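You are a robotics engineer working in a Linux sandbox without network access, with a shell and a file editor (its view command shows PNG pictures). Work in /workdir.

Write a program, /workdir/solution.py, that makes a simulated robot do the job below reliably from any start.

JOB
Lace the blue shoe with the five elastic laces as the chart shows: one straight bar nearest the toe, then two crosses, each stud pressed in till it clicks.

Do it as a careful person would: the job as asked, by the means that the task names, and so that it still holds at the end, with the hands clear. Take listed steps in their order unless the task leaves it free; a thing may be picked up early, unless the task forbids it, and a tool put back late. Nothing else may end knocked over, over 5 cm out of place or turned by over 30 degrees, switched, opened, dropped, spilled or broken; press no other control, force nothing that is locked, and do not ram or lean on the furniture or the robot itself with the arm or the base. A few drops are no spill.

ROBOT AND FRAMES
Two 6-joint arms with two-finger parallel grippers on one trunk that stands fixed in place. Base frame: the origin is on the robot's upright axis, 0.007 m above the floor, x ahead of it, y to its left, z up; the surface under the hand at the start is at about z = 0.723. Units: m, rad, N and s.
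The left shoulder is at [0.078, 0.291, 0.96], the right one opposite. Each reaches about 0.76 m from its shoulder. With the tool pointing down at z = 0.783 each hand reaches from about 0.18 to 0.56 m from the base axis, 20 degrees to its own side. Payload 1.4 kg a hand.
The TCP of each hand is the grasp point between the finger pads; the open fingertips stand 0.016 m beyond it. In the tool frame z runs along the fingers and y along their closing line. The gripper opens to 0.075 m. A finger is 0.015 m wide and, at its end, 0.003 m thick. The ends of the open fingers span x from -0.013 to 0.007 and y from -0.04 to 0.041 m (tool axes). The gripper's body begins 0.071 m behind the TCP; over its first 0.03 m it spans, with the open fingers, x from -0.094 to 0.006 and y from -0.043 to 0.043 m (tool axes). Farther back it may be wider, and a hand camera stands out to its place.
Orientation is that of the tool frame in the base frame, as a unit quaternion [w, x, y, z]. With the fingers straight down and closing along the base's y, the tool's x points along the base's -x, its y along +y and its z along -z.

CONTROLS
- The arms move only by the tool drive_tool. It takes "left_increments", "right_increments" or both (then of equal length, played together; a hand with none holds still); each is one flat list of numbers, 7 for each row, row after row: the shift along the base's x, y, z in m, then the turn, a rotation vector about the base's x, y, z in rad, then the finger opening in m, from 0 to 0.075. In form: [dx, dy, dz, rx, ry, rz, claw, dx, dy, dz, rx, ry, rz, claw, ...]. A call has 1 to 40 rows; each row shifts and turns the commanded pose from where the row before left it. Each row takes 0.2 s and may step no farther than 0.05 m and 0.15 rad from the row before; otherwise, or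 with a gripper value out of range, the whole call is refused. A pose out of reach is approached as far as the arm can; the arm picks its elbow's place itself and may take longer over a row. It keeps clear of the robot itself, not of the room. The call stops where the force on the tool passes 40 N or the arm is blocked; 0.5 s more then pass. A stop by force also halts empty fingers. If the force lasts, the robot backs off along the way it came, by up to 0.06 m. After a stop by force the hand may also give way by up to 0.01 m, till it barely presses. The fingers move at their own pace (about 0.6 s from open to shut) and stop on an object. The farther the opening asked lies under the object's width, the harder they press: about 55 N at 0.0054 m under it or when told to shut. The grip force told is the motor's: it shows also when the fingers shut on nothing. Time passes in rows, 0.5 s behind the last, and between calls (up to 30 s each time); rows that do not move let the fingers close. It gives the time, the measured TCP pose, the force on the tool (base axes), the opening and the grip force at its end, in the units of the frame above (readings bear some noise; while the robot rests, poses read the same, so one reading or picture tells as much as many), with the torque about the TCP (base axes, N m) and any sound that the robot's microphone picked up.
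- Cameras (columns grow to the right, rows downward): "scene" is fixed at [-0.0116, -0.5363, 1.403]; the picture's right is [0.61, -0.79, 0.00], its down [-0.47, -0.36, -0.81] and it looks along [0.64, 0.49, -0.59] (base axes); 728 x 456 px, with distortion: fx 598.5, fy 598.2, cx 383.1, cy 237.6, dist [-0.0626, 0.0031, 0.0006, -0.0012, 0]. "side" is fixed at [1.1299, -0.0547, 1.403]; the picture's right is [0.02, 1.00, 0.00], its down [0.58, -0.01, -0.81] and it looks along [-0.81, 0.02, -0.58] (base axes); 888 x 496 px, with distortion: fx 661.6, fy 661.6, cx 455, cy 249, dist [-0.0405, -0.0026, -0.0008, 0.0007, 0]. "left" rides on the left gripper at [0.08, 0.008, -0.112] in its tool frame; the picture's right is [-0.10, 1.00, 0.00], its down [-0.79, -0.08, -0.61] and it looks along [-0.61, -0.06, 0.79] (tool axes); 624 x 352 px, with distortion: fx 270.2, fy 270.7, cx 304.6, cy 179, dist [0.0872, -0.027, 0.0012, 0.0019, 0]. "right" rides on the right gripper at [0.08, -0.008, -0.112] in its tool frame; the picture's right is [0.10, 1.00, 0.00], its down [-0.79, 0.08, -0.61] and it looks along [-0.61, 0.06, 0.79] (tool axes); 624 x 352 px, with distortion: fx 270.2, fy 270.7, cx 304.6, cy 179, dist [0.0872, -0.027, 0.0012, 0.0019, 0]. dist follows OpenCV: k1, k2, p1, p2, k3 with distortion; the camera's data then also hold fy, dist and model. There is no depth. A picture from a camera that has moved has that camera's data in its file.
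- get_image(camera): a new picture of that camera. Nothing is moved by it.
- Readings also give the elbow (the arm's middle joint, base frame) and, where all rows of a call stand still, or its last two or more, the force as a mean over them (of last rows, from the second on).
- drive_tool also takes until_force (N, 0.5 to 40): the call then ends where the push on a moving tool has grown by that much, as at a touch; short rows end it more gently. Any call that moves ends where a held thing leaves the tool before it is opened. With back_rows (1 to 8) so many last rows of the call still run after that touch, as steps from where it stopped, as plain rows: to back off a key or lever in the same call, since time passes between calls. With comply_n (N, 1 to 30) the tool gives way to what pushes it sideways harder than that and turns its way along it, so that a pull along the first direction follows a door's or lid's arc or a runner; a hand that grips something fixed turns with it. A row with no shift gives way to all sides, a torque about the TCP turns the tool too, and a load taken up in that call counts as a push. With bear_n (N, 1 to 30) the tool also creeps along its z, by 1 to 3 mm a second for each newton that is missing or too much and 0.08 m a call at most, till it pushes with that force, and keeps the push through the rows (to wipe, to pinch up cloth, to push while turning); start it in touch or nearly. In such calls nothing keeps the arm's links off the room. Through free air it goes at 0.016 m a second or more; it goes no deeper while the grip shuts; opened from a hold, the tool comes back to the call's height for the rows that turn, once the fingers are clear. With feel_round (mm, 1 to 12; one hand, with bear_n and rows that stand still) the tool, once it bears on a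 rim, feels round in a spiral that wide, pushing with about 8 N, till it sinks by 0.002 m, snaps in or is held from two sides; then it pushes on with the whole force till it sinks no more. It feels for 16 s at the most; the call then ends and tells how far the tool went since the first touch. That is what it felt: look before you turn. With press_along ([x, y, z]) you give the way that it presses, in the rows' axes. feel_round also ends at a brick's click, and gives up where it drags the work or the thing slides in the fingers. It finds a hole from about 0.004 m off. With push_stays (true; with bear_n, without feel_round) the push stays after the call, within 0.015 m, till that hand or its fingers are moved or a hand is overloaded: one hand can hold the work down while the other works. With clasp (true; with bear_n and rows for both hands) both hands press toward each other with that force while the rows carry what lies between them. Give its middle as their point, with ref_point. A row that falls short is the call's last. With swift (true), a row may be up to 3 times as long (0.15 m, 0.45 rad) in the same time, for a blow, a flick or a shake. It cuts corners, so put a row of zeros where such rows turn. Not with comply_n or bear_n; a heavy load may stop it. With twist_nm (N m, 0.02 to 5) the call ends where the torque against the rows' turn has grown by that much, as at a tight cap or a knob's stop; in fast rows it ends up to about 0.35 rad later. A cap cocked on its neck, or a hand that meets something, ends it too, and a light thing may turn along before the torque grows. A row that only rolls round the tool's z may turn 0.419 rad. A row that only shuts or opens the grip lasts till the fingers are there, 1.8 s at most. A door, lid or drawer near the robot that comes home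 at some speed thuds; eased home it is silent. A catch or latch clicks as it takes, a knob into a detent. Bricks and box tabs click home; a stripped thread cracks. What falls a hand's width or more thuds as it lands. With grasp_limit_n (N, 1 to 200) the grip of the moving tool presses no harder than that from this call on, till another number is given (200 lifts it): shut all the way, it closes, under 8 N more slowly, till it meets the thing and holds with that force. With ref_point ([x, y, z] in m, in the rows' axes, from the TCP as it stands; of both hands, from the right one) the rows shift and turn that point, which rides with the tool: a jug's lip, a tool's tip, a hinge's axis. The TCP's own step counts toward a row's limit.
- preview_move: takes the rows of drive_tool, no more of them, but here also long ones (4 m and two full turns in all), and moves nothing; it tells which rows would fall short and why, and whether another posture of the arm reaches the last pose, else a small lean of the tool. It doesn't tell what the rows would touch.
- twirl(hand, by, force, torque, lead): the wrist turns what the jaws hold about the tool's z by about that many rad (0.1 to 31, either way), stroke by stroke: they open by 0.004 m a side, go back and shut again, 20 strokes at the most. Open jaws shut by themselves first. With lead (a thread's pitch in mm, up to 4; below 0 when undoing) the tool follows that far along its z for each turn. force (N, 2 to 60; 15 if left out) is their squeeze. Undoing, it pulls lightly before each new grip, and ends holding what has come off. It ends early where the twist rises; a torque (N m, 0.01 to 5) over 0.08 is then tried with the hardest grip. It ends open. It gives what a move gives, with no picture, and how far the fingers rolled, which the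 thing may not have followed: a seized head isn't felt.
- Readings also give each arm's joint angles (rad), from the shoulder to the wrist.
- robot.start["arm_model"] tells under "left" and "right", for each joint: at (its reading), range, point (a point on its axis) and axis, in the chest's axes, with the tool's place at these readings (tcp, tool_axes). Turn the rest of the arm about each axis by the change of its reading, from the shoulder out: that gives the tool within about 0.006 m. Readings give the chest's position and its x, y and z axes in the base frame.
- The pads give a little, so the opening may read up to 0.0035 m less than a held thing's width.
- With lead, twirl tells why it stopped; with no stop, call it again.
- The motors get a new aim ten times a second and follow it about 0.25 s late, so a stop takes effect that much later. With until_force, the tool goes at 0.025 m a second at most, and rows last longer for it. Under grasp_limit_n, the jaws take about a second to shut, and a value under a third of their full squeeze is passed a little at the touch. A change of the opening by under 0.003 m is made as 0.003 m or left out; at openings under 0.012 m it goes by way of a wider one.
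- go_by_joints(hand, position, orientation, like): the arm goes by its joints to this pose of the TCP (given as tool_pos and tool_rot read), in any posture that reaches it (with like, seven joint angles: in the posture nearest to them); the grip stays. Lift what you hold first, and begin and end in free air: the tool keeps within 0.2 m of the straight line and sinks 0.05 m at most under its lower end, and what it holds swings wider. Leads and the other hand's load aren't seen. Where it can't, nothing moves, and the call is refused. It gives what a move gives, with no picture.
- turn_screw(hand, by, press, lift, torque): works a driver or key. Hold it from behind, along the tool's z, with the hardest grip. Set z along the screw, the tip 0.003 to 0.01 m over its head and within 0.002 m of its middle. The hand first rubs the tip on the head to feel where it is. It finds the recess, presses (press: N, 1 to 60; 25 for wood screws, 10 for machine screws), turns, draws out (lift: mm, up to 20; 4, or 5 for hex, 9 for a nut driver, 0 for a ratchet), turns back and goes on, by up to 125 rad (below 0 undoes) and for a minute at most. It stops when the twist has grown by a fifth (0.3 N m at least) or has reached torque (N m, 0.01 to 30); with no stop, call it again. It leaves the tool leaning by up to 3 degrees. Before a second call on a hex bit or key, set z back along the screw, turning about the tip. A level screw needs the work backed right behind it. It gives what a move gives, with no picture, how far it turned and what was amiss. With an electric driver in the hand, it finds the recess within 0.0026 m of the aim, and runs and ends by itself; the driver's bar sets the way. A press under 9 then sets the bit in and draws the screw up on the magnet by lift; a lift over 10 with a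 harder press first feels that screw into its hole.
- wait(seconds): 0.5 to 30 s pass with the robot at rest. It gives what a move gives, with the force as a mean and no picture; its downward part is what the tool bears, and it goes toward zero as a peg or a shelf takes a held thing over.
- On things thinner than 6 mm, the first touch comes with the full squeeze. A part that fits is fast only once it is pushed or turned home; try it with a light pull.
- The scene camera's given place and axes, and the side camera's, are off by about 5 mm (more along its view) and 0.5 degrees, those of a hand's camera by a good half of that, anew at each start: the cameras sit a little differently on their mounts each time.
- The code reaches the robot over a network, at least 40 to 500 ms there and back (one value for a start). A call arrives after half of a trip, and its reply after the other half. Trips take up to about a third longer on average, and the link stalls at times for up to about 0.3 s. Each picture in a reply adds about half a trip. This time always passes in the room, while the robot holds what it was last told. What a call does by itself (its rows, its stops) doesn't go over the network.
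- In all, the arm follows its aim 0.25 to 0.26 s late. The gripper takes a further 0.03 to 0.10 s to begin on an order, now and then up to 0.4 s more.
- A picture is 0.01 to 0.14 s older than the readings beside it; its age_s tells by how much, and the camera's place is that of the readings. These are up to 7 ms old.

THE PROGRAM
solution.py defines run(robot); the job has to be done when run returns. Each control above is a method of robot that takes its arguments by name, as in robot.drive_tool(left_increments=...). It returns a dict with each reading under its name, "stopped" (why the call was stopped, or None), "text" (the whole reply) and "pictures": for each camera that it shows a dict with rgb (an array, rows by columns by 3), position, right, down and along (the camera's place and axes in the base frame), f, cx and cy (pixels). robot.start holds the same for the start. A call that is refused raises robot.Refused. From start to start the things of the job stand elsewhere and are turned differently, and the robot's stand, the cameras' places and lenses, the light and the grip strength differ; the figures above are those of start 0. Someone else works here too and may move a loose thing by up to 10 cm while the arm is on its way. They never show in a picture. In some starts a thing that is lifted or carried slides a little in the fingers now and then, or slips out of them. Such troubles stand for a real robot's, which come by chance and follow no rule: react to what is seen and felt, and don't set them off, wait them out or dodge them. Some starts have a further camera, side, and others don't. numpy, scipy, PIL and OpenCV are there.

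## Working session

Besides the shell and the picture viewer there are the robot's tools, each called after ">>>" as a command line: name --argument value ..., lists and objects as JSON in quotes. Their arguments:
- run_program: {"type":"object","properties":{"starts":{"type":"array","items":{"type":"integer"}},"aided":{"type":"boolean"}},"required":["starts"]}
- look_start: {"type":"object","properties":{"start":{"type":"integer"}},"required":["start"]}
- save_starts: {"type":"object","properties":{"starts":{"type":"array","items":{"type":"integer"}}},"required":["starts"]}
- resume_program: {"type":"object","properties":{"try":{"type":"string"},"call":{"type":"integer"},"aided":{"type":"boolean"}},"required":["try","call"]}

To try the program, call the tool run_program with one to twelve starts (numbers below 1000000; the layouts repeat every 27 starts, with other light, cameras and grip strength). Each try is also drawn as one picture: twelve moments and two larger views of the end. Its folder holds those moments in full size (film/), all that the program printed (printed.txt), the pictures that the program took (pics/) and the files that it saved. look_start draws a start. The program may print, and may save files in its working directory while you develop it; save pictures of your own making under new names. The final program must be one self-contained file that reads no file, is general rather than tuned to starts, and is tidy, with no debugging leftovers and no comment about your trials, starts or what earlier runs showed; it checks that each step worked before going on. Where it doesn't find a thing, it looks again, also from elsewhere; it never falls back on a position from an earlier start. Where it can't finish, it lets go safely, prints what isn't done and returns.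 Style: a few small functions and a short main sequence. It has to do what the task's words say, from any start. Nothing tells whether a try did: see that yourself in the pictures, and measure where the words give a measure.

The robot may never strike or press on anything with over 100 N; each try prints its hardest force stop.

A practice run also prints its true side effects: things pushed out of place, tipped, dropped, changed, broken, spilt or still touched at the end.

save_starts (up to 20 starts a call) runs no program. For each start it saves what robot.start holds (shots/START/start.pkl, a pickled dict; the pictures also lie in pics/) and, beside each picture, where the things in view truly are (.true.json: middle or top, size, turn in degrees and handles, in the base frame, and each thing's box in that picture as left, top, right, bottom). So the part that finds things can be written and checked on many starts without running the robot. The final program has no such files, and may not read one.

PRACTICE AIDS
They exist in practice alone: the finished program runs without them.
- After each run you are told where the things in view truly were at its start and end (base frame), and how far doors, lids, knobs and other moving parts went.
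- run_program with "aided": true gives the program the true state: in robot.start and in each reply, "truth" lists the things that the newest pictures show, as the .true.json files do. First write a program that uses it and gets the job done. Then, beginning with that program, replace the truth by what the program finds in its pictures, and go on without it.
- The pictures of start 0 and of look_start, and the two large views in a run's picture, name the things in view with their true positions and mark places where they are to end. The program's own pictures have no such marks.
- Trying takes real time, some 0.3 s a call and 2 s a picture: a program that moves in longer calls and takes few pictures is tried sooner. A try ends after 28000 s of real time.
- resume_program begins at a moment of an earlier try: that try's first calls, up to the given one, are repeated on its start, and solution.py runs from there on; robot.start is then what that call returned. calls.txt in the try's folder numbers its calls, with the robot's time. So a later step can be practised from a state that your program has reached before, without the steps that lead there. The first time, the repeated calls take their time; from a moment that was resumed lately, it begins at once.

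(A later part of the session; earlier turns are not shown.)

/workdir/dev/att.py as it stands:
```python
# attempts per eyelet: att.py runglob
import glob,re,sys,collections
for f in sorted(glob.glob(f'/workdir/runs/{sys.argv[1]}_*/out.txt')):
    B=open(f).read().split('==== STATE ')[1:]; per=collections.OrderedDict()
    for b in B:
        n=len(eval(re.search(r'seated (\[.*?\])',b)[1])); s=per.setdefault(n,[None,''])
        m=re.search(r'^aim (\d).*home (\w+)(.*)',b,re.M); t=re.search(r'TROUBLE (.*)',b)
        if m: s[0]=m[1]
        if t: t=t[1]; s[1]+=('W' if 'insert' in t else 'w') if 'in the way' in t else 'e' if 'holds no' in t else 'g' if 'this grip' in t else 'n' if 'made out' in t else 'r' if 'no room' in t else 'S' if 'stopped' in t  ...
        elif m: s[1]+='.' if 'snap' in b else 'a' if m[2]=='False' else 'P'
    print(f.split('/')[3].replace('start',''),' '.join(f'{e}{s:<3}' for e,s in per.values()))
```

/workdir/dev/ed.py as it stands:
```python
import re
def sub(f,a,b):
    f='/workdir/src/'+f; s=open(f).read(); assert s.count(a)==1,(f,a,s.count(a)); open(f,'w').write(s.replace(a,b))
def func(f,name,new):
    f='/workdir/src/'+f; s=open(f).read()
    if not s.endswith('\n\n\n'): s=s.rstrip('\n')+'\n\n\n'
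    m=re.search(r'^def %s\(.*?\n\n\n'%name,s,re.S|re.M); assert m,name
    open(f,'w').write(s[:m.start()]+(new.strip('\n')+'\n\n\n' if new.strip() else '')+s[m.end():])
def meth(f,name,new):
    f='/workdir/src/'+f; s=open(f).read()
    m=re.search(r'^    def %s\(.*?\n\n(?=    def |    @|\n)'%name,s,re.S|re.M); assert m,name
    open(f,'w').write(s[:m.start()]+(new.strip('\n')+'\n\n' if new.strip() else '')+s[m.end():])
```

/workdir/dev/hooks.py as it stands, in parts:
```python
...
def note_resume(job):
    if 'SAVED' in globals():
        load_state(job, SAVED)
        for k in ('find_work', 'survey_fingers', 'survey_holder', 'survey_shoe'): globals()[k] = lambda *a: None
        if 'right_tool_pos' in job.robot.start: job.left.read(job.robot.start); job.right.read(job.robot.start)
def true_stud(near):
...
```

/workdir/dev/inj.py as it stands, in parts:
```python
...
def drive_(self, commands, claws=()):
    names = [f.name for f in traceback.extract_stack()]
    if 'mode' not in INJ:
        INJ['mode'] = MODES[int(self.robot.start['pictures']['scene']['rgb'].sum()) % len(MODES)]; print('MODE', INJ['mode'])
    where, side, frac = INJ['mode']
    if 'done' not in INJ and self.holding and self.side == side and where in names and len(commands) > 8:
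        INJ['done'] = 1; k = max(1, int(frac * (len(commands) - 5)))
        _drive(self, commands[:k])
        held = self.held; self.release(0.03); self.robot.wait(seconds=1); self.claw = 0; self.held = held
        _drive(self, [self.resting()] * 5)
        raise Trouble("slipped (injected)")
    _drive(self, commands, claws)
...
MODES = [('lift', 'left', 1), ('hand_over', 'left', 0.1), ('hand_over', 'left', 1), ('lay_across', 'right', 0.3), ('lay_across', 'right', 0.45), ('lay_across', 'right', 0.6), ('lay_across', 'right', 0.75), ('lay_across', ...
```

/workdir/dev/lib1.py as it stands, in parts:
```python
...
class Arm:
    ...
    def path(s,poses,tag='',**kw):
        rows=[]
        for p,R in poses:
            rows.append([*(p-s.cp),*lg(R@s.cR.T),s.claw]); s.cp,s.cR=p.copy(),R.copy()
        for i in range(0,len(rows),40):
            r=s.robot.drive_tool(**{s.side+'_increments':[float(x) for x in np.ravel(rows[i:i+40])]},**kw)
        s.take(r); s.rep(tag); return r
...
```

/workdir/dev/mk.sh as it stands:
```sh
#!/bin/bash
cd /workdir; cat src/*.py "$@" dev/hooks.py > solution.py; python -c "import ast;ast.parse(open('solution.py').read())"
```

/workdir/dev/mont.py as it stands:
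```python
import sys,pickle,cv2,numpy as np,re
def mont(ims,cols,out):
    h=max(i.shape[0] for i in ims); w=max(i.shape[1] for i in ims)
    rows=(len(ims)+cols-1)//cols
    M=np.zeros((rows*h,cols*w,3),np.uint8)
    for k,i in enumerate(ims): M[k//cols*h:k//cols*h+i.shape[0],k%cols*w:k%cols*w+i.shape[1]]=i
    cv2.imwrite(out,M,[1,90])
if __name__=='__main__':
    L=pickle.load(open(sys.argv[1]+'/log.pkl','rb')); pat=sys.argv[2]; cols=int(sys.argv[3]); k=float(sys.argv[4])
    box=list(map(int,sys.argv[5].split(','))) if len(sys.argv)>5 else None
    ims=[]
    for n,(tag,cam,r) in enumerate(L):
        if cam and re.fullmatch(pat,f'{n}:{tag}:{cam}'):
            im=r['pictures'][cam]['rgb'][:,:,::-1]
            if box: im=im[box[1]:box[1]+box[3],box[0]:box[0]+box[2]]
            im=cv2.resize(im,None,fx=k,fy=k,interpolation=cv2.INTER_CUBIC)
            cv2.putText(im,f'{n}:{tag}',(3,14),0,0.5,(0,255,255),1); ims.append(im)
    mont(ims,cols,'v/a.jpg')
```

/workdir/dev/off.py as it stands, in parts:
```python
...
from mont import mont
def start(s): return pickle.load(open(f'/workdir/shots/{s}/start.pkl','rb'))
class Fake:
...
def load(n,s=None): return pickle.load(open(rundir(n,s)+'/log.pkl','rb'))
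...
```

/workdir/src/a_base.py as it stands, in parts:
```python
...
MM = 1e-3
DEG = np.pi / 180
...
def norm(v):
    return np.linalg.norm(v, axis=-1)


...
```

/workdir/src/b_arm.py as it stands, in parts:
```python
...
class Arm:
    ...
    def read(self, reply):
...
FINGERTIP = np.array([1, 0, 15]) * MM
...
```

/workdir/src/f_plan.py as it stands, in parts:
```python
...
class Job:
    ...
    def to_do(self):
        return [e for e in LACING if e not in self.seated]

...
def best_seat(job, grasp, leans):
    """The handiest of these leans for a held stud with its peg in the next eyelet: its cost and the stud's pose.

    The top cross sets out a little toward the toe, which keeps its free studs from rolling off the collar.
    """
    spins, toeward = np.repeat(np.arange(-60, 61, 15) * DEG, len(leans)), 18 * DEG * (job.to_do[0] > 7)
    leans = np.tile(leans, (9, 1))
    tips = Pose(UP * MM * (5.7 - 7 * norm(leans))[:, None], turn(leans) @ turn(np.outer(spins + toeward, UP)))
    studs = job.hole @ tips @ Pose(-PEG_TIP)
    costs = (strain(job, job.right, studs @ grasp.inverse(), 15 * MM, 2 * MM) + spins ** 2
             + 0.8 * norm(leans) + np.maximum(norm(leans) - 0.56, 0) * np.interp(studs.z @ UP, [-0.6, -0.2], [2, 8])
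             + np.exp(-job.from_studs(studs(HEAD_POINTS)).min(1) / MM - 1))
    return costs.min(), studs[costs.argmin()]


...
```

>>> run_program --starts '[303,307,310,315,330,342,337,319,320,323]' --aided true

```text
start 303: the program ran to its end; ended at 818 s after 346 calls; force stops 0; side effects: none; picture: runs/056_start303/film.png
truly, at the start (base frame, m): orange elastic lace middle [0.55, 0.174, 0.738]; lace stud middle [0.519, 0.177, 0.738], turned -96.0 degrees; lace stud middle [0.581, 0.171, 0.738], turned 84.0 degrees; orange elastic lace middle [0.546, 0.132, 0.738]; lace stud middle [0.515, 0.135, 0.738], turned -96.0 degrees; lace stud middle [0.577, 0.129, 0.738], turned 84.0 degrees; orange elastic lace middle [0.542, 0.09, 0.738]; lace stud middle [0.511, 0.094, 0.738], turned -96.0 degrees; lace stud middle [0.572, 0.087, 0.738], turned 84.0 degrees; orange elastic lace middle [0.537, 0.049, 0.738]; lace stud middle [0.507, 0.052, 0.738], turned -96.0 degrees; lace stud middle [0.568, 0.046, 0.738], turned 84.0 degrees; orange elastic lace middle [0.533, 0.007, 0.738]; lace stud middle [0.502, 0.01, 0.738], turned -96.0 degrees; lace stud middle [0.564, 0.004, 0.738], turned 84.0 degrees; lace holder middle [0.542, 0.09, 0.728], turned -96.0 degrees
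truly, at the end (base frame, m): orange elastic lace middle [0.521, -0.267, 0.843]; lace stud middle [0.512, -0.292, 0.841], turned -27.0 degrees; lace stud middle [0.527, -0.243, 0.842], turned 144.0 degrees; orange elastic lace middle [0.521, -0.268, 0.846]; lace stud middle [0.53, -0.292, 0.843], turned 24.0 degrees; lace stud middle [0.51, -0.246, 0.841], turned -169.0 degrees; orange elastic lace middle [0.542, 0.09, 0.738]; lace stud middle [0.511, 0.094, 0.738], turned -96.0 degrees; lace stud middle [0.572, 0.087, 0.738], turned 84.0 degrees; orange elastic lace middle [0.537, 0.049, 0.738]; lace stud middle [0.507, 0.052, 0.738], turned -96.0 degrees; lace stud middle [0.568, 0.046, 0.738], turned 84.0 degrees; orange elastic lace middle [0.533, 0.007, 0.738]; lace stud middle [0.502, 0.01, 0.738], turned -96.0 degrees; lace stud middle [0.564, 0.004, 0.738], turned 84.0 degrees; blue shoe tongue middle [0.512, -0.269, 0.822], turned to -6.7 degrees (shut -43.0, open 0.0)
truly, parts that move: blue shoe tongue turns from -43 (shut) to 0 (open) degrees: -6.5 at the start, -6.8 to -6.5 on the way, -6.7 at the end
All ten studs have clicked home.

start 307: the program ran to its end; ended at 711 s after 311 calls; force stops 0; side effects: none; picture: runs/056_start307/film.png
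truly, at the start (base frame, m): orange elastic lace middle [0.578, 0.19, 0.742]; lace stud middle [0.548, 0.185, 0.742], turned -81.0 degrees; lace stud middle [0.609, 0.195, 0.742], turned 99.0 degrees; orange elastic lace middle [0.585, 0.149, 0.742]; lace stud middle [0.554, 0.144, 0.742], turned -81.0 degrees; lace stud middle [0.615, 0.153, 0.742], turned 99.0 degrees; orange elastic lace middle [0.592, 0.107, 0.742]; lace stud middle [0.561, 0.102, 0.742], turned -81.0 degrees; lace stud middle [0.622, 0.112, 0.742], turned 99.0 degrees; orange elastic lace middle [0.598, 0.066, 0.742]; lace stud middle [0.568, 0.061, 0.742], turned -81.0 degrees; lace stud middle [0.629, 0.071, 0.742], turned 99.0 degrees; orange elastic lace middle [0.605, 0.024, 0.742]; lace stud middle [0.574, 0.019, 0.742], turned -81.0 degrees; lace stud middle [0.635, 0.029, 0.742], turned 99.0 degrees; blue shoe tongue middle [0.514, -0.325, 0.826], turned to -6.5 degrees (shut -43.0, open 0.0)
truly, at the end (base frame, m): orange elastic lace middle [0.519, -0.322, 0.845]; lace stud middle [0.513, -0.347, 0.845], turned -21.0 degrees; lace stud middle [0.53, -0.299, 0.846], turned 132.0 degrees; orange elastic lace middle [0.52, -0.325, 0.846]; lace stud middle [0.531, -0.349, 0.846], turned 29.0 degrees; lace stud middle [0.513, -0.301, 0.845], turned -175.0 degrees; orange elastic lace middle [0.592, 0.107, 0.742]; lace stud middle [0.561, 0.102, 0.742], turned -81.0 degrees; lace stud middle [0.622, 0.112, 0.742], turned 99.0 degrees; orange elastic lace middle [0.598, 0.066, 0.742]; lace stud middle [0.568, 0.061, 0.742], turned -81.0 degrees; lace stud middle [0.629, 0.071, 0.742], turned 99.0 degrees; orange elastic lace middle [0.605, 0.024, 0.742]; lace stud middle [0.574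, 0.019, 0.742], turned -81.0 degrees; lace stud middle [0.636, 0.029, 0.742], turned 99.0 degrees; blue shoe tongue middle [0.514, -0.324, 0.826], turned to -6.5 degrees (shut -43.0, open 0.0)
truly, parts that move: blue shoe tongue turns from -43 (shut) to 0 (open) degrees: -6.5 at the start, -6.5 to -6.5 on the way, -6.5 at the end
All ten studs have clicked home.

start 310: the program ran to its end; ended at 726 s after 314 calls; force stops 0; side effects: none; picture: runs/056_start310/film.png
truly, at the start (base frame, m): orange elastic lace middle [0.676, 0.137, 0.753]; lace stud middle [0.646, 0.145, 0.753], turned -106.0 degrees; lace stud middle [0.706, 0.128, 0.753], turned 74.0 degrees; orange elastic lace middle [0.665, 0.097, 0.753]; lace stud middle [0.635, 0.105, 0.753], turned -106.0 degrees; lace stud middle [0.694, 0.088, 0.753], turned 74.0 degrees; orange elastic lace middle [0.653, 0.056, 0.753]; lace stud middle [0.623, 0.065, 0.753], turned -106.0 degrees; lace stud middle [0.683, 0.048, 0.753], turned 74.0 degrees; orange elastic lace middle [0.641, 0.016, 0.753]; lace stud middle [0.612, 0.024, 0.753], turned -106.0 degrees; lace stud middle [0.671, 0.007, 0.753], turned 74.0 degrees; orange elastic lace middle [0.63, -0.025, 0.753]; lace stud middle [0.6, -0.016, 0.753], turned -106.0 degrees; lace stud middle [0.659, -0.033, 0.753], turned 74.0 degrees; blue shoe tongue middle [0.519, -0.367, 0.837], turned to -6.5 degrees (shut -43.0, open 0.0)
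truly, at the end (base frame, m): orange elastic lace middle [0.521, -0.366, 0.857]; lace stud middle [0.512, -0.39, 0.856], turned -35.0 degrees; lace stud middle [0.54, -0.348, 0.857], turned 126.0 degrees; orange elastic lace middle [0.524, -0.37, 0.858]; lace stud middle [0.528, -0.395, 0.858], turned -6.0 degrees; lace stud middle [0.523, -0.345, 0.856], turned 173.0 degrees; orange elastic lace middle [0.653, 0.056, 0.753]; lace stud middle [0.623, 0.065, 0.753], turned -106.0 degrees; lace stud middle [0.683, 0.048, 0.753], turned 74.0 degrees; orange elastic lace middle [0.641, 0.016, 0.753]; lace stud middle [0.612, 0.024, 0.753], turned -106.0 degrees; lace stud middle [0.671, 0.007, 0.753], turned 74.0 degrees; orange elastic lace middle [0.63, -0.024, 0.753]; lace stud middle [0.6, -0.016, 0.753], turned -106.0 degrees; lace stud middle [0.659, -0.033, 0.753], turned 74.0 degrees; blue shoe tongue middle [0.518, -0.368, 0.837], turned to -6.5 degrees (shut -43.0, open 0.0)
truly, parts that move: blue shoe tongue turns from -43 (shut) to 0 (open) degrees: -6.5 at the start, -6.5 to -6.5 on the way, -6.5 at the end
All ten studs have clicked home.

start 315: the program ran to its end; ended at 745 s after 300 calls; force stops 0; side effects: none; picture: runs/056_start315/film.png
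truly, at the start (base frame, m): orange elastic lace middle [0.514, 0.299, 0.739]; lace stud middle [0.484, 0.293, 0.739], turned -79.0 degrees; lace stud middle [0.545, 0.305, 0.739], turned 101.0 degrees; orange elastic lace middle [0.523, 0.258, 0.739]; lace stud middle [0.492, 0.252, 0.739], turned -79.0 degrees; lace stud middle [0.553, 0.264, 0.739], turned 101.0 degrees; orange elastic lace middle [0.531, 0.217, 0.739]; lace stud middle [0.5, 0.21, 0.739], turned -79.0 degrees; lace stud middle [0.561, 0.223, 0.739], turned 101.0 degrees; orange elastic lace middle [0.539, 0.175, 0.739]; lace stud middle [0.509, 0.169, 0.739], turned -79.0 degrees; lace stud middle [0.569, 0.181, 0.739], turned 101.0 degrees; orange elastic lace middle [0.547, 0.134, 0.739]; lace stud middle [0.517, 0.128, 0.739], turned -79.0 degrees; lace stud middle [0.578, 0.14, 0.739], turned 101.0 degrees; lace holder middle [0.531, 0.217, 0.729], turned -79.0 degrees
truly, at the end (base frame, m): orange elastic lace middle [0.565, -0.179, 0.844]; lace stud middle [0.561, -0.204, 0.841], turned -8.0 degrees; lace stud middle [0.568, -0.154, 0.842], turned 149.0 degrees; orange elastic lace middle [0.566, -0.179, 0.847]; lace stud middle [0.578, -0.202, 0.844], turned 24.0 degrees; lace stud middle [0.551, -0.159, 0.841], turned -164.0 degrees; orange elastic lace middle [0.531, 0.216, 0.739]; lace stud middle [0.5, 0.21, 0.739], turned -79.0 degrees; lace stud middle [0.561, 0.223, 0.739], turned 101.0 degrees; orange elastic lace middle [0.539, 0.175, 0.739]; lace stud middle [0.509, 0.169, 0.739], turned -79.0 degrees; lace stud middle [0.569, 0.181, 0.739], turned 101.0 degrees; orange elastic lace middle [0.547, 0.134, 0.739]; lace stud middle [0.517, 0.128, 0.739], turned -79.0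 degrees; lace stud middle [0.578, 0.14, 0.739], turned 101.0 degrees; blue shoe tongue middle [0.557, -0.181, 0.823], turned to -6.5 degrees (shut -43.0, open 0.0)
truly, parts that move: blue shoe tongue turns from -43 (shut) to 0 (open) degrees: -6.5 at the start, -6.5 to -6.5 on the way, -6.5 at the end
All ten studs have clicked home.

start 330: the program ran to its end; ended at 1579 s after 542 calls; force stops 0; side effects: none; picture: runs/056_start330/film.png
truly, at the start (base frame, m): orange elastic lace middle [0.601, 0.125, 0.745]; lace stud middle [0.57, 0.128, 0.745], turned -96.0 degrees; lace stud middle [0.632, 0.122, 0.745], turned 84.0 degrees; orange elastic lace middle [0.597, 0.083, 0.745]; lace stud middle [0.566, 0.087, 0.745], turned -96.0 degrees; lace stud middle [0.628, 0.08, 0.745], turned 84.0 degrees; orange elastic lace middle [0.593, 0.042, 0.745]; lace stud middle [0.562, 0.045, 0.745], turned -96.0 degrees; lace stud middle [0.623, 0.039, 0.745], turned 84.0 degrees; orange elastic lace middle [0.588, 0.0, 0.745]; lace stud middle [0.558, 0.003, 0.745], turned -96.0 degrees; lace stud middle [0.619, -0.003, 0.745], turned 84.0 degrees; orange elastic lace middle [0.584, -0.042, 0.745]; lace stud middle [0.554, -0.039, 0.745], turned -96.0 degrees; lace stud middle [0.615, -0.045, 0.745], turned 84.0 degrees; blue shoe tongue middle [0.562, -0.316, 0.829], turned to -6.5 degrees (shut -43.0, open 0.0)
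truly, at the end (base frame, m): orange elastic lace middle [0.573, -0.315, 0.849]; lace stud middle [0.564, -0.338, 0.847], turned -13.0 degrees; lace stud middle [0.58, -0.29, 0.848], turned 140.0 degrees; orange elastic lace middle [0.573, -0.316, 0.851]; lace stud middle [0.581, -0.34, 0.849], turned 23.0 degrees; lace stud middle [0.563, -0.292, 0.847], turned -172.0 degrees; orange elastic lace middle [0.593, 0.042, 0.745]; lace stud middle [0.562, 0.045, 0.745], turned -96.0 degrees; lace stud middle [0.624, 0.039, 0.745], turned 84.0 degrees; orange elastic lace middle [0.589, 0.0, 0.745]; lace stud middle [0.558, 0.003, 0.745], turned -96.0 degrees; lace stud middle [0.619, -0.003, 0.745], turned 84.0 degrees; orange elastic lace middle [0.584, -0.042, 0.745]; lace stud middle [0.553, -0.039, 0.745], turned -96.0 degrees; lace stud middle [0.615, -0.045, 0.745], turned 84.0 degrees; blue shoe tongue middle [0.564, -0.315, 0.829], turned to -6.6 degrees (shut -43.0, open 0.0)
truly, parts that move: blue shoe tongue turns from -43 (shut) to 0 (open) degrees: -6.5 at the start, -6.6 to -6.5 on the way, -6.6 at the end
Trying again: the right hand holds no stud.
Taking a new grip: the stud cannot be brought to its eyelet in this grip.
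Taking a new grip: the stud cannot be brought to its eyelet in this grip.
All ten studs have clicked home.

start 342: the program ran to its end; ended at 695 s after 293 calls; force stops 0; side effects: none; picture: runs/056_start342/film.png
truly, at the start (base frame, m): orange elastic lace middle [0.573, 0.26, 0.753]; lace stud middle [0.543, 0.254, 0.753], turned -79.0 degrees; lace stud middle [0.604, 0.266, 0.753], turned 101.0 degrees; orange elastic lace middle [0.582, 0.219, 0.753]; lace stud middle [0.551, 0.213, 0.753], turned -79.0 degrees; lace stud middle [0.612, 0.225, 0.753], turned 101.0 degrees; orange elastic lace middle [0.59, 0.178, 0.753]; lace stud middle [0.559, 0.171, 0.753], turned -79.0 degrees; lace stud middle [0.62, 0.184, 0.753], turned 101.0 degrees; orange elastic lace middle [0.598, 0.136, 0.753]; lace stud middle [0.568, 0.13, 0.753], turned -79.0 degrees; lace stud middle [0.628, 0.142, 0.753], turned 101.0 degrees; orange elastic lace middle [0.606, 0.095, 0.753]; lace stud middle [0.576, 0.089, 0.753], turned -79.0 degrees; lace stud middle [0.637, 0.101, 0.753], turned 101.0 degrees; lace holder middle [0.59, 0.178, 0.743], turned -79.0 degrees
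truly, at the end (base frame, m): orange elastic lace middle [0.618, -0.217, 0.859]; lace stud middle [0.621, -0.243, 0.856], turned -9.0 degrees; lace stud middle [0.627, -0.193, 0.857], turned 123.0 degrees; orange elastic lace middle [0.622, -0.221, 0.857]; lace stud middle [0.638, -0.241, 0.858], turned 45.0 degrees; lace stud middle [0.611, -0.198, 0.856], turned -164.0 degrees; orange elastic lace middle [0.59, 0.177, 0.753]; lace stud middle [0.559, 0.171, 0.753], turned -79.0 degrees; lace stud middle [0.62, 0.184, 0.753], turned 101.0 degrees; orange elastic lace middle [0.598, 0.136, 0.753]; lace stud middle [0.568, 0.13, 0.753], turned -79.0 degrees; lace stud middle [0.628, 0.142, 0.753], turned 101.0 degrees; orange elastic lace middle [0.606, 0.095, 0.753]; lace stud middle [0.576, 0.089, 0.753], turned -79.0 degrees; lace stud middle [0.637, 0.101, 0.753], turned 101.0 degrees; blue shoe tongue middle [0.617, -0.22, 0.837], turned to -6.5 degrees (shut -43.0, open 0.0)
truly, parts that move: blue shoe tongue turns from -43 (shut) to 0 (open) degrees: -6.5 at the start, -6.5 to -6.5 on the way, -6.5 at the end
All ten studs have clicked home.

start 337: the program ran to its end; ended at 1148 s after 410 calls; force stops 0; side effects: none; picture: runs/056_start337/film.png
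truly, at the start (base frame, m): orange elastic lace middle [0.676, 0.137, 0.739]; lace stud middle [0.646, 0.145, 0.739], turned -106.0 degrees; lace stud middle [0.706, 0.128, 0.739], turned 74.0 degrees; orange elastic lace middle [0.665, 0.097, 0.739]; lace stud middle [0.635, 0.105, 0.739], turned -106.0 degrees; lace stud middle [0.694, 0.088, 0.739], turned 74.0 degrees; orange elastic lace middle [0.653, 0.056, 0.739]; lace stud middle [0.623, 0.065, 0.739], turned -106.0 degrees; lace stud middle [0.683, 0.048, 0.739], turned 74.0 degrees; orange elastic lace middle [0.641, 0.016, 0.739]; lace stud middle [0.612, 0.024, 0.739], turned -106.0 degrees; lace stud middle [0.671, 0.007, 0.739], turned 74.0 degrees; orange elastic lace middle [0.63, -0.025, 0.739]; lace stud middle [0.6, -0.016, 0.739], turned -106.0 degrees; lace stud middle [0.659, -0.033, 0.739], turned 74.0 degrees; blue shoe tongue middle [0.519, -0.367, 0.823], turned to -6.5 degrees (shut -43.0, open 0.0)
truly, at the end (base frame, m): orange elastic lace middle [0.527, -0.365, 0.842]; lace stud middle [0.517, -0.388, 0.841], turned -36.0 degrees; lace stud middle [0.544, -0.345, 0.842], turned 132.0 degrees; orange elastic lace middle [0.528, -0.368, 0.842]; lace stud middle [0.533, -0.393, 0.843], turned 9.0 degrees; lace stud middle [0.527, -0.343, 0.841], turned 173.0 degrees; orange elastic lace middle [0.652, 0.056, 0.739]; lace stud middle [0.623, 0.065, 0.739], turned -106.0 degrees; lace stud middle [0.682, 0.048, 0.739], turned 74.0 degrees; orange elastic lace middle [0.641, 0.016, 0.739]; lace stud middle [0.611, 0.024, 0.739], turned -106.0 degrees; lace stud middle [0.671, 0.007, 0.739], turned 74.0 degrees; orange elastic lace middle [0.63, -0.025, 0.739]; lace stud middle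 [0.6, -0.016, 0.739], turned -106.0 degrees; lace stud middle [0.659, -0.033, 0.739], turned 74.0 degrees; blue shoe tongue middle [0.522, -0.366, 0.823], turned to -6.5 degrees (shut -43.0, open 0.0)
truly, parts that move: blue shoe tongue turns from -43 (shut) to 0 (open) degrees: -6.5 at the start, -6.5 to -6.5 on the way, -6.5 at the end
Trying again: the right hand holds no stud.
Trying again: something is in the way of the right hand.
Trying again: the right hand holds no stud.
All ten studs have clicked home.

start 319: the program ran to its end; ended at 714 s after 291 calls; force stops 0; side effects: none; picture: runs/056_start319/film.png
truly, at the start (base frame, m): orange elastic lace middle [0.602, 0.112, 0.757]; lace stud middle [0.571, 0.111, 0.757], turned -89.0 degrees; lace stud middle [0.633, 0.113, 0.757], turned 91.0 degrees; orange elastic lace middle [0.603, 0.07, 0.757]; lace stud middle [0.572, 0.069, 0.757], turned -89.0 degrees; lace stud middle [0.634, 0.071, 0.757], turned 91.0 degrees; orange elastic lace middle [0.604, 0.028, 0.757]; lace stud middle [0.573, 0.027, 0.757], turned -89.0 degrees; lace stud middle [0.635, 0.029, 0.757], turned 91.0 degrees; orange elastic lace middle [0.605, -0.014, 0.757]; lace stud middle [0.574, -0.015, 0.757], turned -89.0 degrees; lace stud middle [0.636, -0.013, 0.757], turned 91.0 degrees; orange elastic lace middle [0.606, -0.056, 0.757]; lace stud middle [0.575, -0.057, 0.757], turned -89.0 degrees; lace stud middle [0.637, -0.055, 0.757], turned 91.0 degrees; blue shoe tongue middle [0.49, -0.332, 0.841], turned to -6.5 degrees (shut -43.0, open 0.0)
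truly, at the end (base frame, m): orange elastic lace middle [0.501, -0.333, 0.863]; lace stud middle [0.488, -0.355, 0.859], turned -38.0 degrees; lace stud middle [0.509, -0.31, 0.86], turned 135.0 degrees; orange elastic lace middle [0.5, -0.334, 0.866]; lace stud middle [0.505, -0.359, 0.861], turned 0.0 degrees; lace stud middle [0.492, -0.31, 0.859], turned 179.0 degrees; orange elastic lace middle [0.604, 0.028, 0.757]; lace stud middle [0.573, 0.027, 0.757], turned -88.0 degrees; lace stud middle [0.635, 0.029, 0.757], turned 91.0 degrees; orange elastic lace middle [0.605, -0.014, 0.757]; lace stud middle [0.574, -0.015, 0.757], turned -88.0 degrees; lace stud middle [0.636, -0.013, 0.757], turned 91.0 degrees; orange elastic lace middle [0.606, -0.056, 0.757]; lace stud middle [0.575, -0.057, 0.757], turned -88.0 degrees; lace stud middle [0.637, -0.055, 0.757], turned 91.0 degrees; blue shoe tongue middle [0.491, -0.333, 0.841], turned to -6.5 degrees (shut -43.0, open 0.0)
truly, parts that move: blue shoe tongue turns from -43 (shut) to 0 (open) degrees: -6.5 at the start, -6.5 to -6.5 on the way, -6.5 at the end
All ten studs have clicked home.

start 320: the program ran to its end; ended at 598 s after 259 calls; force stops 0; side effects: none; picture: runs/056_start320/film.png
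truly, at the start (base frame, m): orange elastic lace middle [0.59, 0.114, 0.75]; lace stud middle [0.559, 0.113, 0.75], turned -87.0 degrees; lace stud middle [0.621, 0.116, 0.75], turned 93.0 degrees; orange elastic lace middle [0.592, 0.072, 0.75]; lace stud middle [0.561, 0.071, 0.75], turned -87.0 degrees; lace stud middle [0.623, 0.074, 0.75], turned 93.0 degrees; orange elastic lace middle [0.594, 0.03, 0.75]; lace stud middle [0.563, 0.029, 0.75], turned -87.0 degrees; lace stud middle [0.625, 0.032, 0.75], turned 93.0 degrees; orange elastic lace middle [0.596, -0.012, 0.75]; lace stud middle [0.565, -0.013, 0.75], turned -87.0 degrees; lace stud middle [0.627, -0.01, 0.75], turned 93.0 degrees; orange elastic lace middle [0.598, -0.053, 0.75]; lace stud middle [0.567, -0.055, 0.75], turned -87.0 degrees; lace stud middle [0.629, -0.052, 0.75], turned 93.0 degrees; blue shoe tongue middle [0.527, -0.347, 0.834], turned to -6.5 degrees (shut -43.0, open 0.0)
truly, at the end (base frame, m): orange elastic lace middle [0.533, -0.346, 0.853]; lace stud middle [0.526, -0.37, 0.853], turned -20.0 degrees; lace stud middle [0.545, -0.323, 0.854], turned 128.0 degrees; orange elastic lace middle [0.536, -0.348, 0.856]; lace stud middle [0.544, -0.373, 0.855], turned 11.0 degrees; lace stud middle [0.528, -0.324, 0.853], turned 179.0 degrees; orange elastic lace middle [0.594, 0.03, 0.75]; lace stud middle [0.563, 0.029, 0.75], turned -87.0 degrees; lace stud middle [0.625, 0.032, 0.75], turned 93.0 degrees; orange elastic lace middle [0.596, -0.012, 0.75]; lace stud middle [0.565, -0.013, 0.75], turned -87.0 degrees; lace stud middle [0.627, -0.01, 0.75], turned 93.0 degrees; orange elastic lace middle [0.598, -0.053, 0.75]; lace stud middle [0.567, -0.055, 0.75],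 turned -87.0 degrees; lace stud middle [0.629, -0.052, 0.75], turned 93.0 degrees; blue shoe tongue middle [0.528, -0.347, 0.834], turned to -6.5 degrees (shut -43.0, open 0.0)
truly, parts that move: blue shoe tongue turns from -43 (shut) to 0 (open) degrees: -6.5 at the start, -6.5 to -6.5 on the way, -6.5 at the end
All ten studs have clicked home.

start 323: the program ran to its end; ended at 613 s after 265 calls; force stops 0; side effects: none; picture: runs/056_start323/film.png
truly, at the start (base frame, m): orange elastic lace middle [0.639, 0.11, 0.748]; lace stud middle [0.611, 0.121, 0.748], turned -112.0 degrees; lace stud middle [0.668, 0.098, 0.748], turned 68.0 degrees; orange elastic lace middle [0.624, 0.071, 0.748]; lace stud middle [0.595, 0.082, 0.748], turned -112.0 degrees; lace stud middle [0.653, 0.059, 0.748], turned 68.0 degrees; orange elastic lace middle [0.608, 0.032, 0.748]; lace stud middle [0.579, 0.043, 0.748], turned -112.0 degrees; lace stud middle [0.637, 0.02, 0.748], turned 68.0 degrees; orange elastic lace middle [0.593, -0.007, 0.748]; lace stud middle [0.564, 0.004, 0.748], turned -112.0 degrees; lace stud middle [0.622, -0.019, 0.748], turned 68.0 degrees; orange elastic lace middle [0.577, -0.046, 0.748]; lace stud middle [0.548, -0.035, 0.748], turned -112.0 degrees; lace stud middle [0.606, -0.058, 0.748], turned 68.0 degrees; blue shoe tongue middle [0.444, -0.406, 0.832], turned to -6.5 degrees (shut -43.0, open 0.0)
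truly, at the end (base frame, m): orange elastic lace middle [0.451, -0.41, 0.851]; lace stud middle [0.453, -0.435, 0.852], turned 10.0 degrees; lace stud middle [0.451, -0.385, 0.85], turned 169.0 degrees; orange elastic lace middle [0.45, -0.406, 0.851]; lace stud middle [0.436, -0.428, 0.851], turned -36.0 degrees; lace stud middle [0.468, -0.388, 0.851], turned 119.0 degrees; orange elastic lace middle [0.608, 0.032, 0.748]; lace stud middle [0.58, 0.043, 0.748], turned -112.0 degrees; lace stud middle [0.637, 0.02, 0.748], turned 68.0 degrees; orange elastic lace middle [0.593, -0.008, 0.748]; lace stud middle [0.564, 0.004, 0.748], turned -112.0 degrees; lace stud middle [0.622, -0.019, 0.748], turned 68.0 degrees; orange elastic lace middle [0.577, -0.047, 0.748]; lace stud middle [0.549, -0.035, 0.748], turned -112.0 degrees; lace stud middle [0.606, -0.058, 0.748], turned 68.0 degrees; blue shoe tongue middle [0.445, -0.407, 0.832], turned to -6.5 degrees (shut -43.0, open 0.0)
truly, parts that move: blue shoe tongue turns from -43 (shut) to 0 (open) degrees: -6.5 at the start, -6.5 to -6.5 on the way, -6.5 at the end
All ten studs have clicked home.
```

```bash
cd /workdir; python dev/fl2.py 056; python dev/att.py '056*'; python dev/sq.py 056 330 3; python dev/sq.py 056 330 1;  python dev/sq.py 056 337 1; python dev/sq.py 056 337 3
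```

```text
anchor 8 18/-20:59(x66 s320) 18/-17:68(x65 s307) 18/-16:59(x67 s319) 18/-16:53(x61 s342) 18/-16:66(x67 s315) 18/-15:65(x65 s330) 18/-15:57(x65 s337) 18/-14:56(x61 s310) 18/-13:62(x63 s323) 18/-12:60(x66 s303)
anchor 9 18/-27:-25(x62 s307) 18/-24:-14(x56 s320) 18/-20:-14(x59 s323) 18/-20:-92(x32 s310) 18/-19:59(x61 s330) 18/-18:51(x64 s315) 18/-18:111(x68 s303) 18/-17:89(x63 s319) 18/-11:-28(x51 s337) 33/-45:21(x61 s342)
056_303 9.   3a.  8.   4aa.
056_307 9.   3P.  8.   4a. 
056_310 9.   3a.  8.   4a. 
056_315 9.   3a.  8.   4a. 
056_319 9.   3a.  8.   4a. 
056_320 9.   3.   8.   4a. 
056_323 9.   3.   8.   4a. 
056_330 9.   3a.  8.   4aeggaaaP.
056_337 9.   3P.  8.   4eawe.
056_342 9.   3.   8.   4aP.
216 L(65 -33 38|-.7 .5 -.6|0.2 .9 .5)0.87 c2.9 G(4.5 .0 14.0 th70 xy1.0 r0.20)
245 AIM 2.12 (31 -8 29) E(-2 1 -1)
256 L(71 -32 40|-.1 .0 -1.0|-.2 1.0 .1)0.91 c2.6 G(2.2 .0 17.9 th30 xy1.0 r0.99) !holds no stud check_held<clo
294 L(70 -33 35|-1.0 .0 -.1|-.0 .9 .4)0.88 c6.8 G(1.8 .0 13.6 th115 xy0.9 r0.51)
314 ANEW(50 86 105 11 3) !the stud cannot be brought t
320 L(69 -32 36|-.9 .3 .1|0.3 .9 .2)0.87 c7.2 G(2.0 .0 13.3 th110 xy0.7 r1.04)
345 ANEW(60 86 105 11 3) !the stud cannot be brought t
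351 L(68 -33 38|-.8 .6 -.3|0.3 .7 .6)0.89 c3.4 G(2.1 .0 13.7 th75 xy1.0 r0.47)
375 AIM 3.28 (32 4 29) E(-2 0 -0)
385 L(67 -33 38|-.9 .4 -.2|0.3 .9 .3)0.86 c5.5 G(2.2 .0 13.0 th90 xy0.9 r0.28)
414 AIM 3.10 (47 -6 57) E(-2 -2 -1)
423 L(71 -33 41|-.4 .5 -.8|-.1 .8 .5)0.87 c1.6 G(1.4 .0 15.3 th50 xy1.0 r0.15)
450 AIM 1.76 (20 -3 15) E(-2 0 1)
459 L(70 -30 49|-.1 .4 -.9|-.1 .9 .4)0.87 c0.9 G(1.0 .0 15.9 th30 xy1.0 r0.12)
476 AIM 0.79 home(6 -1 15) E(0 -0 -1)
493 L(71 -28 46|-.0 .8 -.7|-.6 .5 .6)0.89 c0.7 G(1.0 .0 15.9 th30 xy0.7 r0.07)
520 AIM 0.60 home(6 0 -0)stuck E(0 0 0) SNAP
100 L(61 -22 49|-.7 .2 -.7|0.2 1.0 .1)0.97 c1.2 G(1.8 .0 14.4 th65 xy0.9 r0.06)
123 AIM 1.57 (17 -10 15) E(-1 2 1)
133 L(55 -27 48|-.1 .4 -.9|0.6 .7 .3)0.91 c0.4 G(1.0 .0 15.9 th25 xy1.0 r0.05)
149 AIM 0.28 home(0 0 0)stuck E(0 0 0) SNAP
98 L(51 -32 37|0.7 .1 -.7|0.2 .9 .3)0.98 c0.2 G(1.0 .0 15.7 th-5 xy0.7 r0.13)
117 AIM 0.04 home(0 0 0) E(-0 -1 2)
136 L(55 -32 38|0.5 .2 -.9|0.1 .9 .3)0.99 c0.1 G(1.0 .0 15.3 th0 xy-0.3 r0.08)
155 AIM 0.01 home(0 0 0) E(-1 -0 1) SNAP
221 L(65 -33 38|-.5 .3 -.8|-.0 .9 .4)0.95 c2.5 G(2.9 .0 17.7 th40 xy1.0 r0.52) !holds no stud check_held<clo
250 L(64 -32 36|-1.0 .0 -.1|0.0 1.0 .1)0.89 c5.9 G(4.7 .0 12.9 th95 xy0.7 r0.59)
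271 AIM 4.28 (52 -30 55) E(0 1 -0)
283 L(53 -33 33|0.9 -.2 -.3|0.3 .9 .3)0.91 c9.1 G(3.6 .0 15.5 th-35 xy0.5 r4.80) !something is in the way of s
323 L(56 -34 34|0.9 -.1 -.5|0.1 1.0 -.0)0.88 c4.0 G(2.2 .0 17.6 th-35 xy0.0 r0.88) !holds no stud check_held<clo
358 L(64 -34 36|0.5 .1 -.9|-.3 .9 -.1)0.87 c0.9 G(3.5 .0 16.2 th-10 xy0.0 r0.09)
383 AIM 0.42 home(1 -6 -15) E(1 -0 -0) SNAP
```

```bash
cd /workdir && python dev/att.py '05[01]*'; cat > dev/ms.py <<'EOF'
import sys; exec(open('/workdir/dev/off.py').read())
rows=[]
for d in sorted(sum([glob.glob(f'/workdir/runs/{g}_*') for g in sys.argv[1:]],[])):
    if not os.path.exists(d+'/out.txt'): continue
    for b in open(d+'/out.txt').read().split('==== STATE ')[1:]:
        if not re.search(r'^loose',b,re.M): continue
        g=re.search(r'^grasp \[(.*?)\] \[(.*?)\] \[(.*?)\] reach (\S+)',b,re.M)
        if not g: continue
        p,z,x=[np.array(v.split(),float) for v in g.groups()[:3]]
        out=p-FINGERTIP/MM; t=re.search(r'TROUBLE (.*)',b)
        rows.append((out@z,out[0],np.degrees(np.arctan2(-z[0],z[2])),abs(x[1]),float(g[4]),0 if not t else 1 if 'holds no' in t[1] else 2 if 'in the way' in t[1] else 3))
R=np.array(rows); print(len(R))
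for over in (0,1):
  for lo,hi in [(-9,-1),(-1,0),(0,0.7),(0.7,1.3),(1.3,1.8),(1.8,2.5),(2.5,9)]:
    for ah in (0,1):
        k=(R[:,0]>lo)&(R[:,0]<=hi)&((R[:,3]>0.55)==over)&((R[:,1]>2.2)==ah)
        if k.any(): print('over',over,'out',lo,hi,'ahead',ah,'n',k.sum(),'miss',(R[k,5]==1).sum(),'blocked',(R[k,5]==2).sum(),'other',(R[k,5]==3).sum())
print(R[R[:,5]==1])
EOF
sed -i '1s/^import sys;/import sys,os;/' dev/ms.py; python dev/ms.py 046 047 048 049 050 051 056
```

```text
050_64 
051_1001 5.   0.   7.   1.   6.   2a.  9.   3.   8.   4a. 
051_202 5.   0.   7.   1P.  6.   2.   9e.  3a.  8.   4a. 
051_207 5.   0a.  7.   1P.  6.   2a.  9.   3aa. 8.   4a. 
051_3003 5.   0a.  7.   1a.  6.   2a.  9.   3a.  8.   4aggggWWP
051_5005 5.   0.   7.   1.   6.   2a.  9.   3?aP. 8.   4Pew.
051_59 5.   0.   7.   1a.  6.   2a.  9.   3.   8.   4a. 
051_64 5.   0.   7.   1a.  6.   2a.  9e.  3aa. 8.   4aaP.
051_9009 5.   0a.  7.   1a.  6.   2ra. 9P.  3aa. 8.   4agwgggggg
492
over 0 out -9 -1 ahead 1 n 3 miss 0 blocked 3 other 0
over 0 out -1 0 ahead 0 n 6 miss 0 blocked 0 other 0
over 0 out 0 0.7 ahead 0 n 6 miss 0 blocked 0 other 1
over 0 out 0 0.7 ahead 1 n 1 miss 1 blocked 0 other 0
over 0 out 0.7 1.3 ahead 0 n 13 miss 0 blocked 0 other 1
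over 0 out 0.7 1.3 ahead 1 n 3 miss 0 blocked 0 other 0
over 0 out 1.3 1.8 ahead 0 n 12 miss 1 blocked 2 other 0
over 0 out 1.3 1.8 ahead 1 n 1 miss 0 blocked 0 other 0
over 0 out 2.5 9 ahead 1 n 5 miss 0 blocked 1 other 0
over 1 out -9 -1 ahead 0 n 7 miss 0 blocked 1 other 0
over 1 out -1 0 ahead 1 n 2 miss 0 blocked 0 other 0
over 1 out 0 0.7 ahead 0 n 127 miss 2 blocked 4 other 1
over 1 out 0 0.7 ahead 1 n 5 miss 0 blocked 0 other 0
over 1 out 0.7 1.3 ahead 0 n 190 miss 3 blocked 2 other 1
over 1 out 0.7 1.3 ahead 1 n 1 miss 0 blocked 0 other 0
over 1 out 1.3 1.8 ahead 0 n 47 miss 2 blocked 1 other 1
over 1 out 1.8 2.5 ahead 0 n 4 miss 2 blocked 0 other 1
over 1 out 1.8 2.5 ahead 1 n 1 miss 0 blocked 0 other 0
over 1 out 2.5 9 ahead 0 n 12 miss 3 blocked 1 other 1
over 1 out 2.5 9 ahead 1 n 46 miss 4 blocked 1 other 1
[[  6.1    6.45 -70.11   0.97   3.01   1.  ]
 [  3.44   2.99 -55.2    1.     0.28   1.  ]
 [  1.47  -0.11  50.27   0.87   1.91   1.  ]
 [  0.5    0.58 -55.2    0.87   0.51   1.  ]
 [  0.73  -0.04  -9.84   1.     0.13   1.  ]
 [  3.7    3.7  -90.     0.97   0.67   1.  ]
 [  3.28   1.87 -39.73   1.     0.46   1.  ]
 [  0.3    2.5   -0.     0.26   1.7    1.  ]
 [  0.7    0.21 -39.73   0.97   0.31   1.  ]
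 [  0.74   0.11 -34.8    1.     0.74   1.  ]
 [  0.75  -0.05 -15.     0.71   0.17   1.  ]
 [  1.92   1.86  19.89   0.97   1.62   1.  ]
 [  1.89   1.61  24.78   0.97   0.86   1.  ]
 [  1.58   0.26  45.     1.     2.96   1.  ]
 [  3.44   2.99 -55.2    0.87   0.23   1.  ]
 [  3.09   1.19 -29.89   1.     0.99   1.  ]
 [  3.28   1.87 -39.73   0.97   0.52   1.  ]
 [  1.41   1.19  34.8    0.     0.88   1.  ]]
```

```bash
cd /workdir && cat > /tmp/e.py <<'EOF'
exec(open('/workdir/dev/ed.py').read())
sub('f_plan.py','18 * DEG * (job.to_do[0] > 7)','18 * DEG * (len(job.to_do) == 2)')
sub('f_plan.py','The top cross sets out a little toward the toe, which keeps its free studs from rolling off the collar.','The last lace sets out a little toward the toe, which keeps its free stud from rolling off the collar.')
EOF
python /tmp/e.py; python - <<'EOF'
import pickle
K=[]
for s in range(100,119):
    d=pickle.load(open(f'/workdir/shots/{s}/start.pkl','rb')); K.append([float(v) for v in list(d['left_tool_pos'])+list(d['right_tool_pos'])])
s=open('/workdir/dev/inj.py').read()
s=s.replace("MODES[int(self.robot.start['pictures']['scene']['rgb'].sum()) % len(MODES)]","MODES[int(norm(np.array(KEYS) - np.r_[self.robot.start['left_tool_pos'], self.robot.start['right_tool_pos']]).argmin()) % len(MODES)]")
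s+='KEYS = %r\n'%K
open('/workdir/dev/inj.py','w').write(s); print(K[:3])
EOF
dev/mk.sh dev/inj.py
```

```text
[[0.2758, 0.4469, 1.0084, 0.3056, -0.1323, 0.9873], [0.2678, 0.0539, 0.9896, 0.2858, -0.1723, 0.9872], [0.2558, 0.4696, 0.9909, 0.256, -0.0886, 0.9919]]
```

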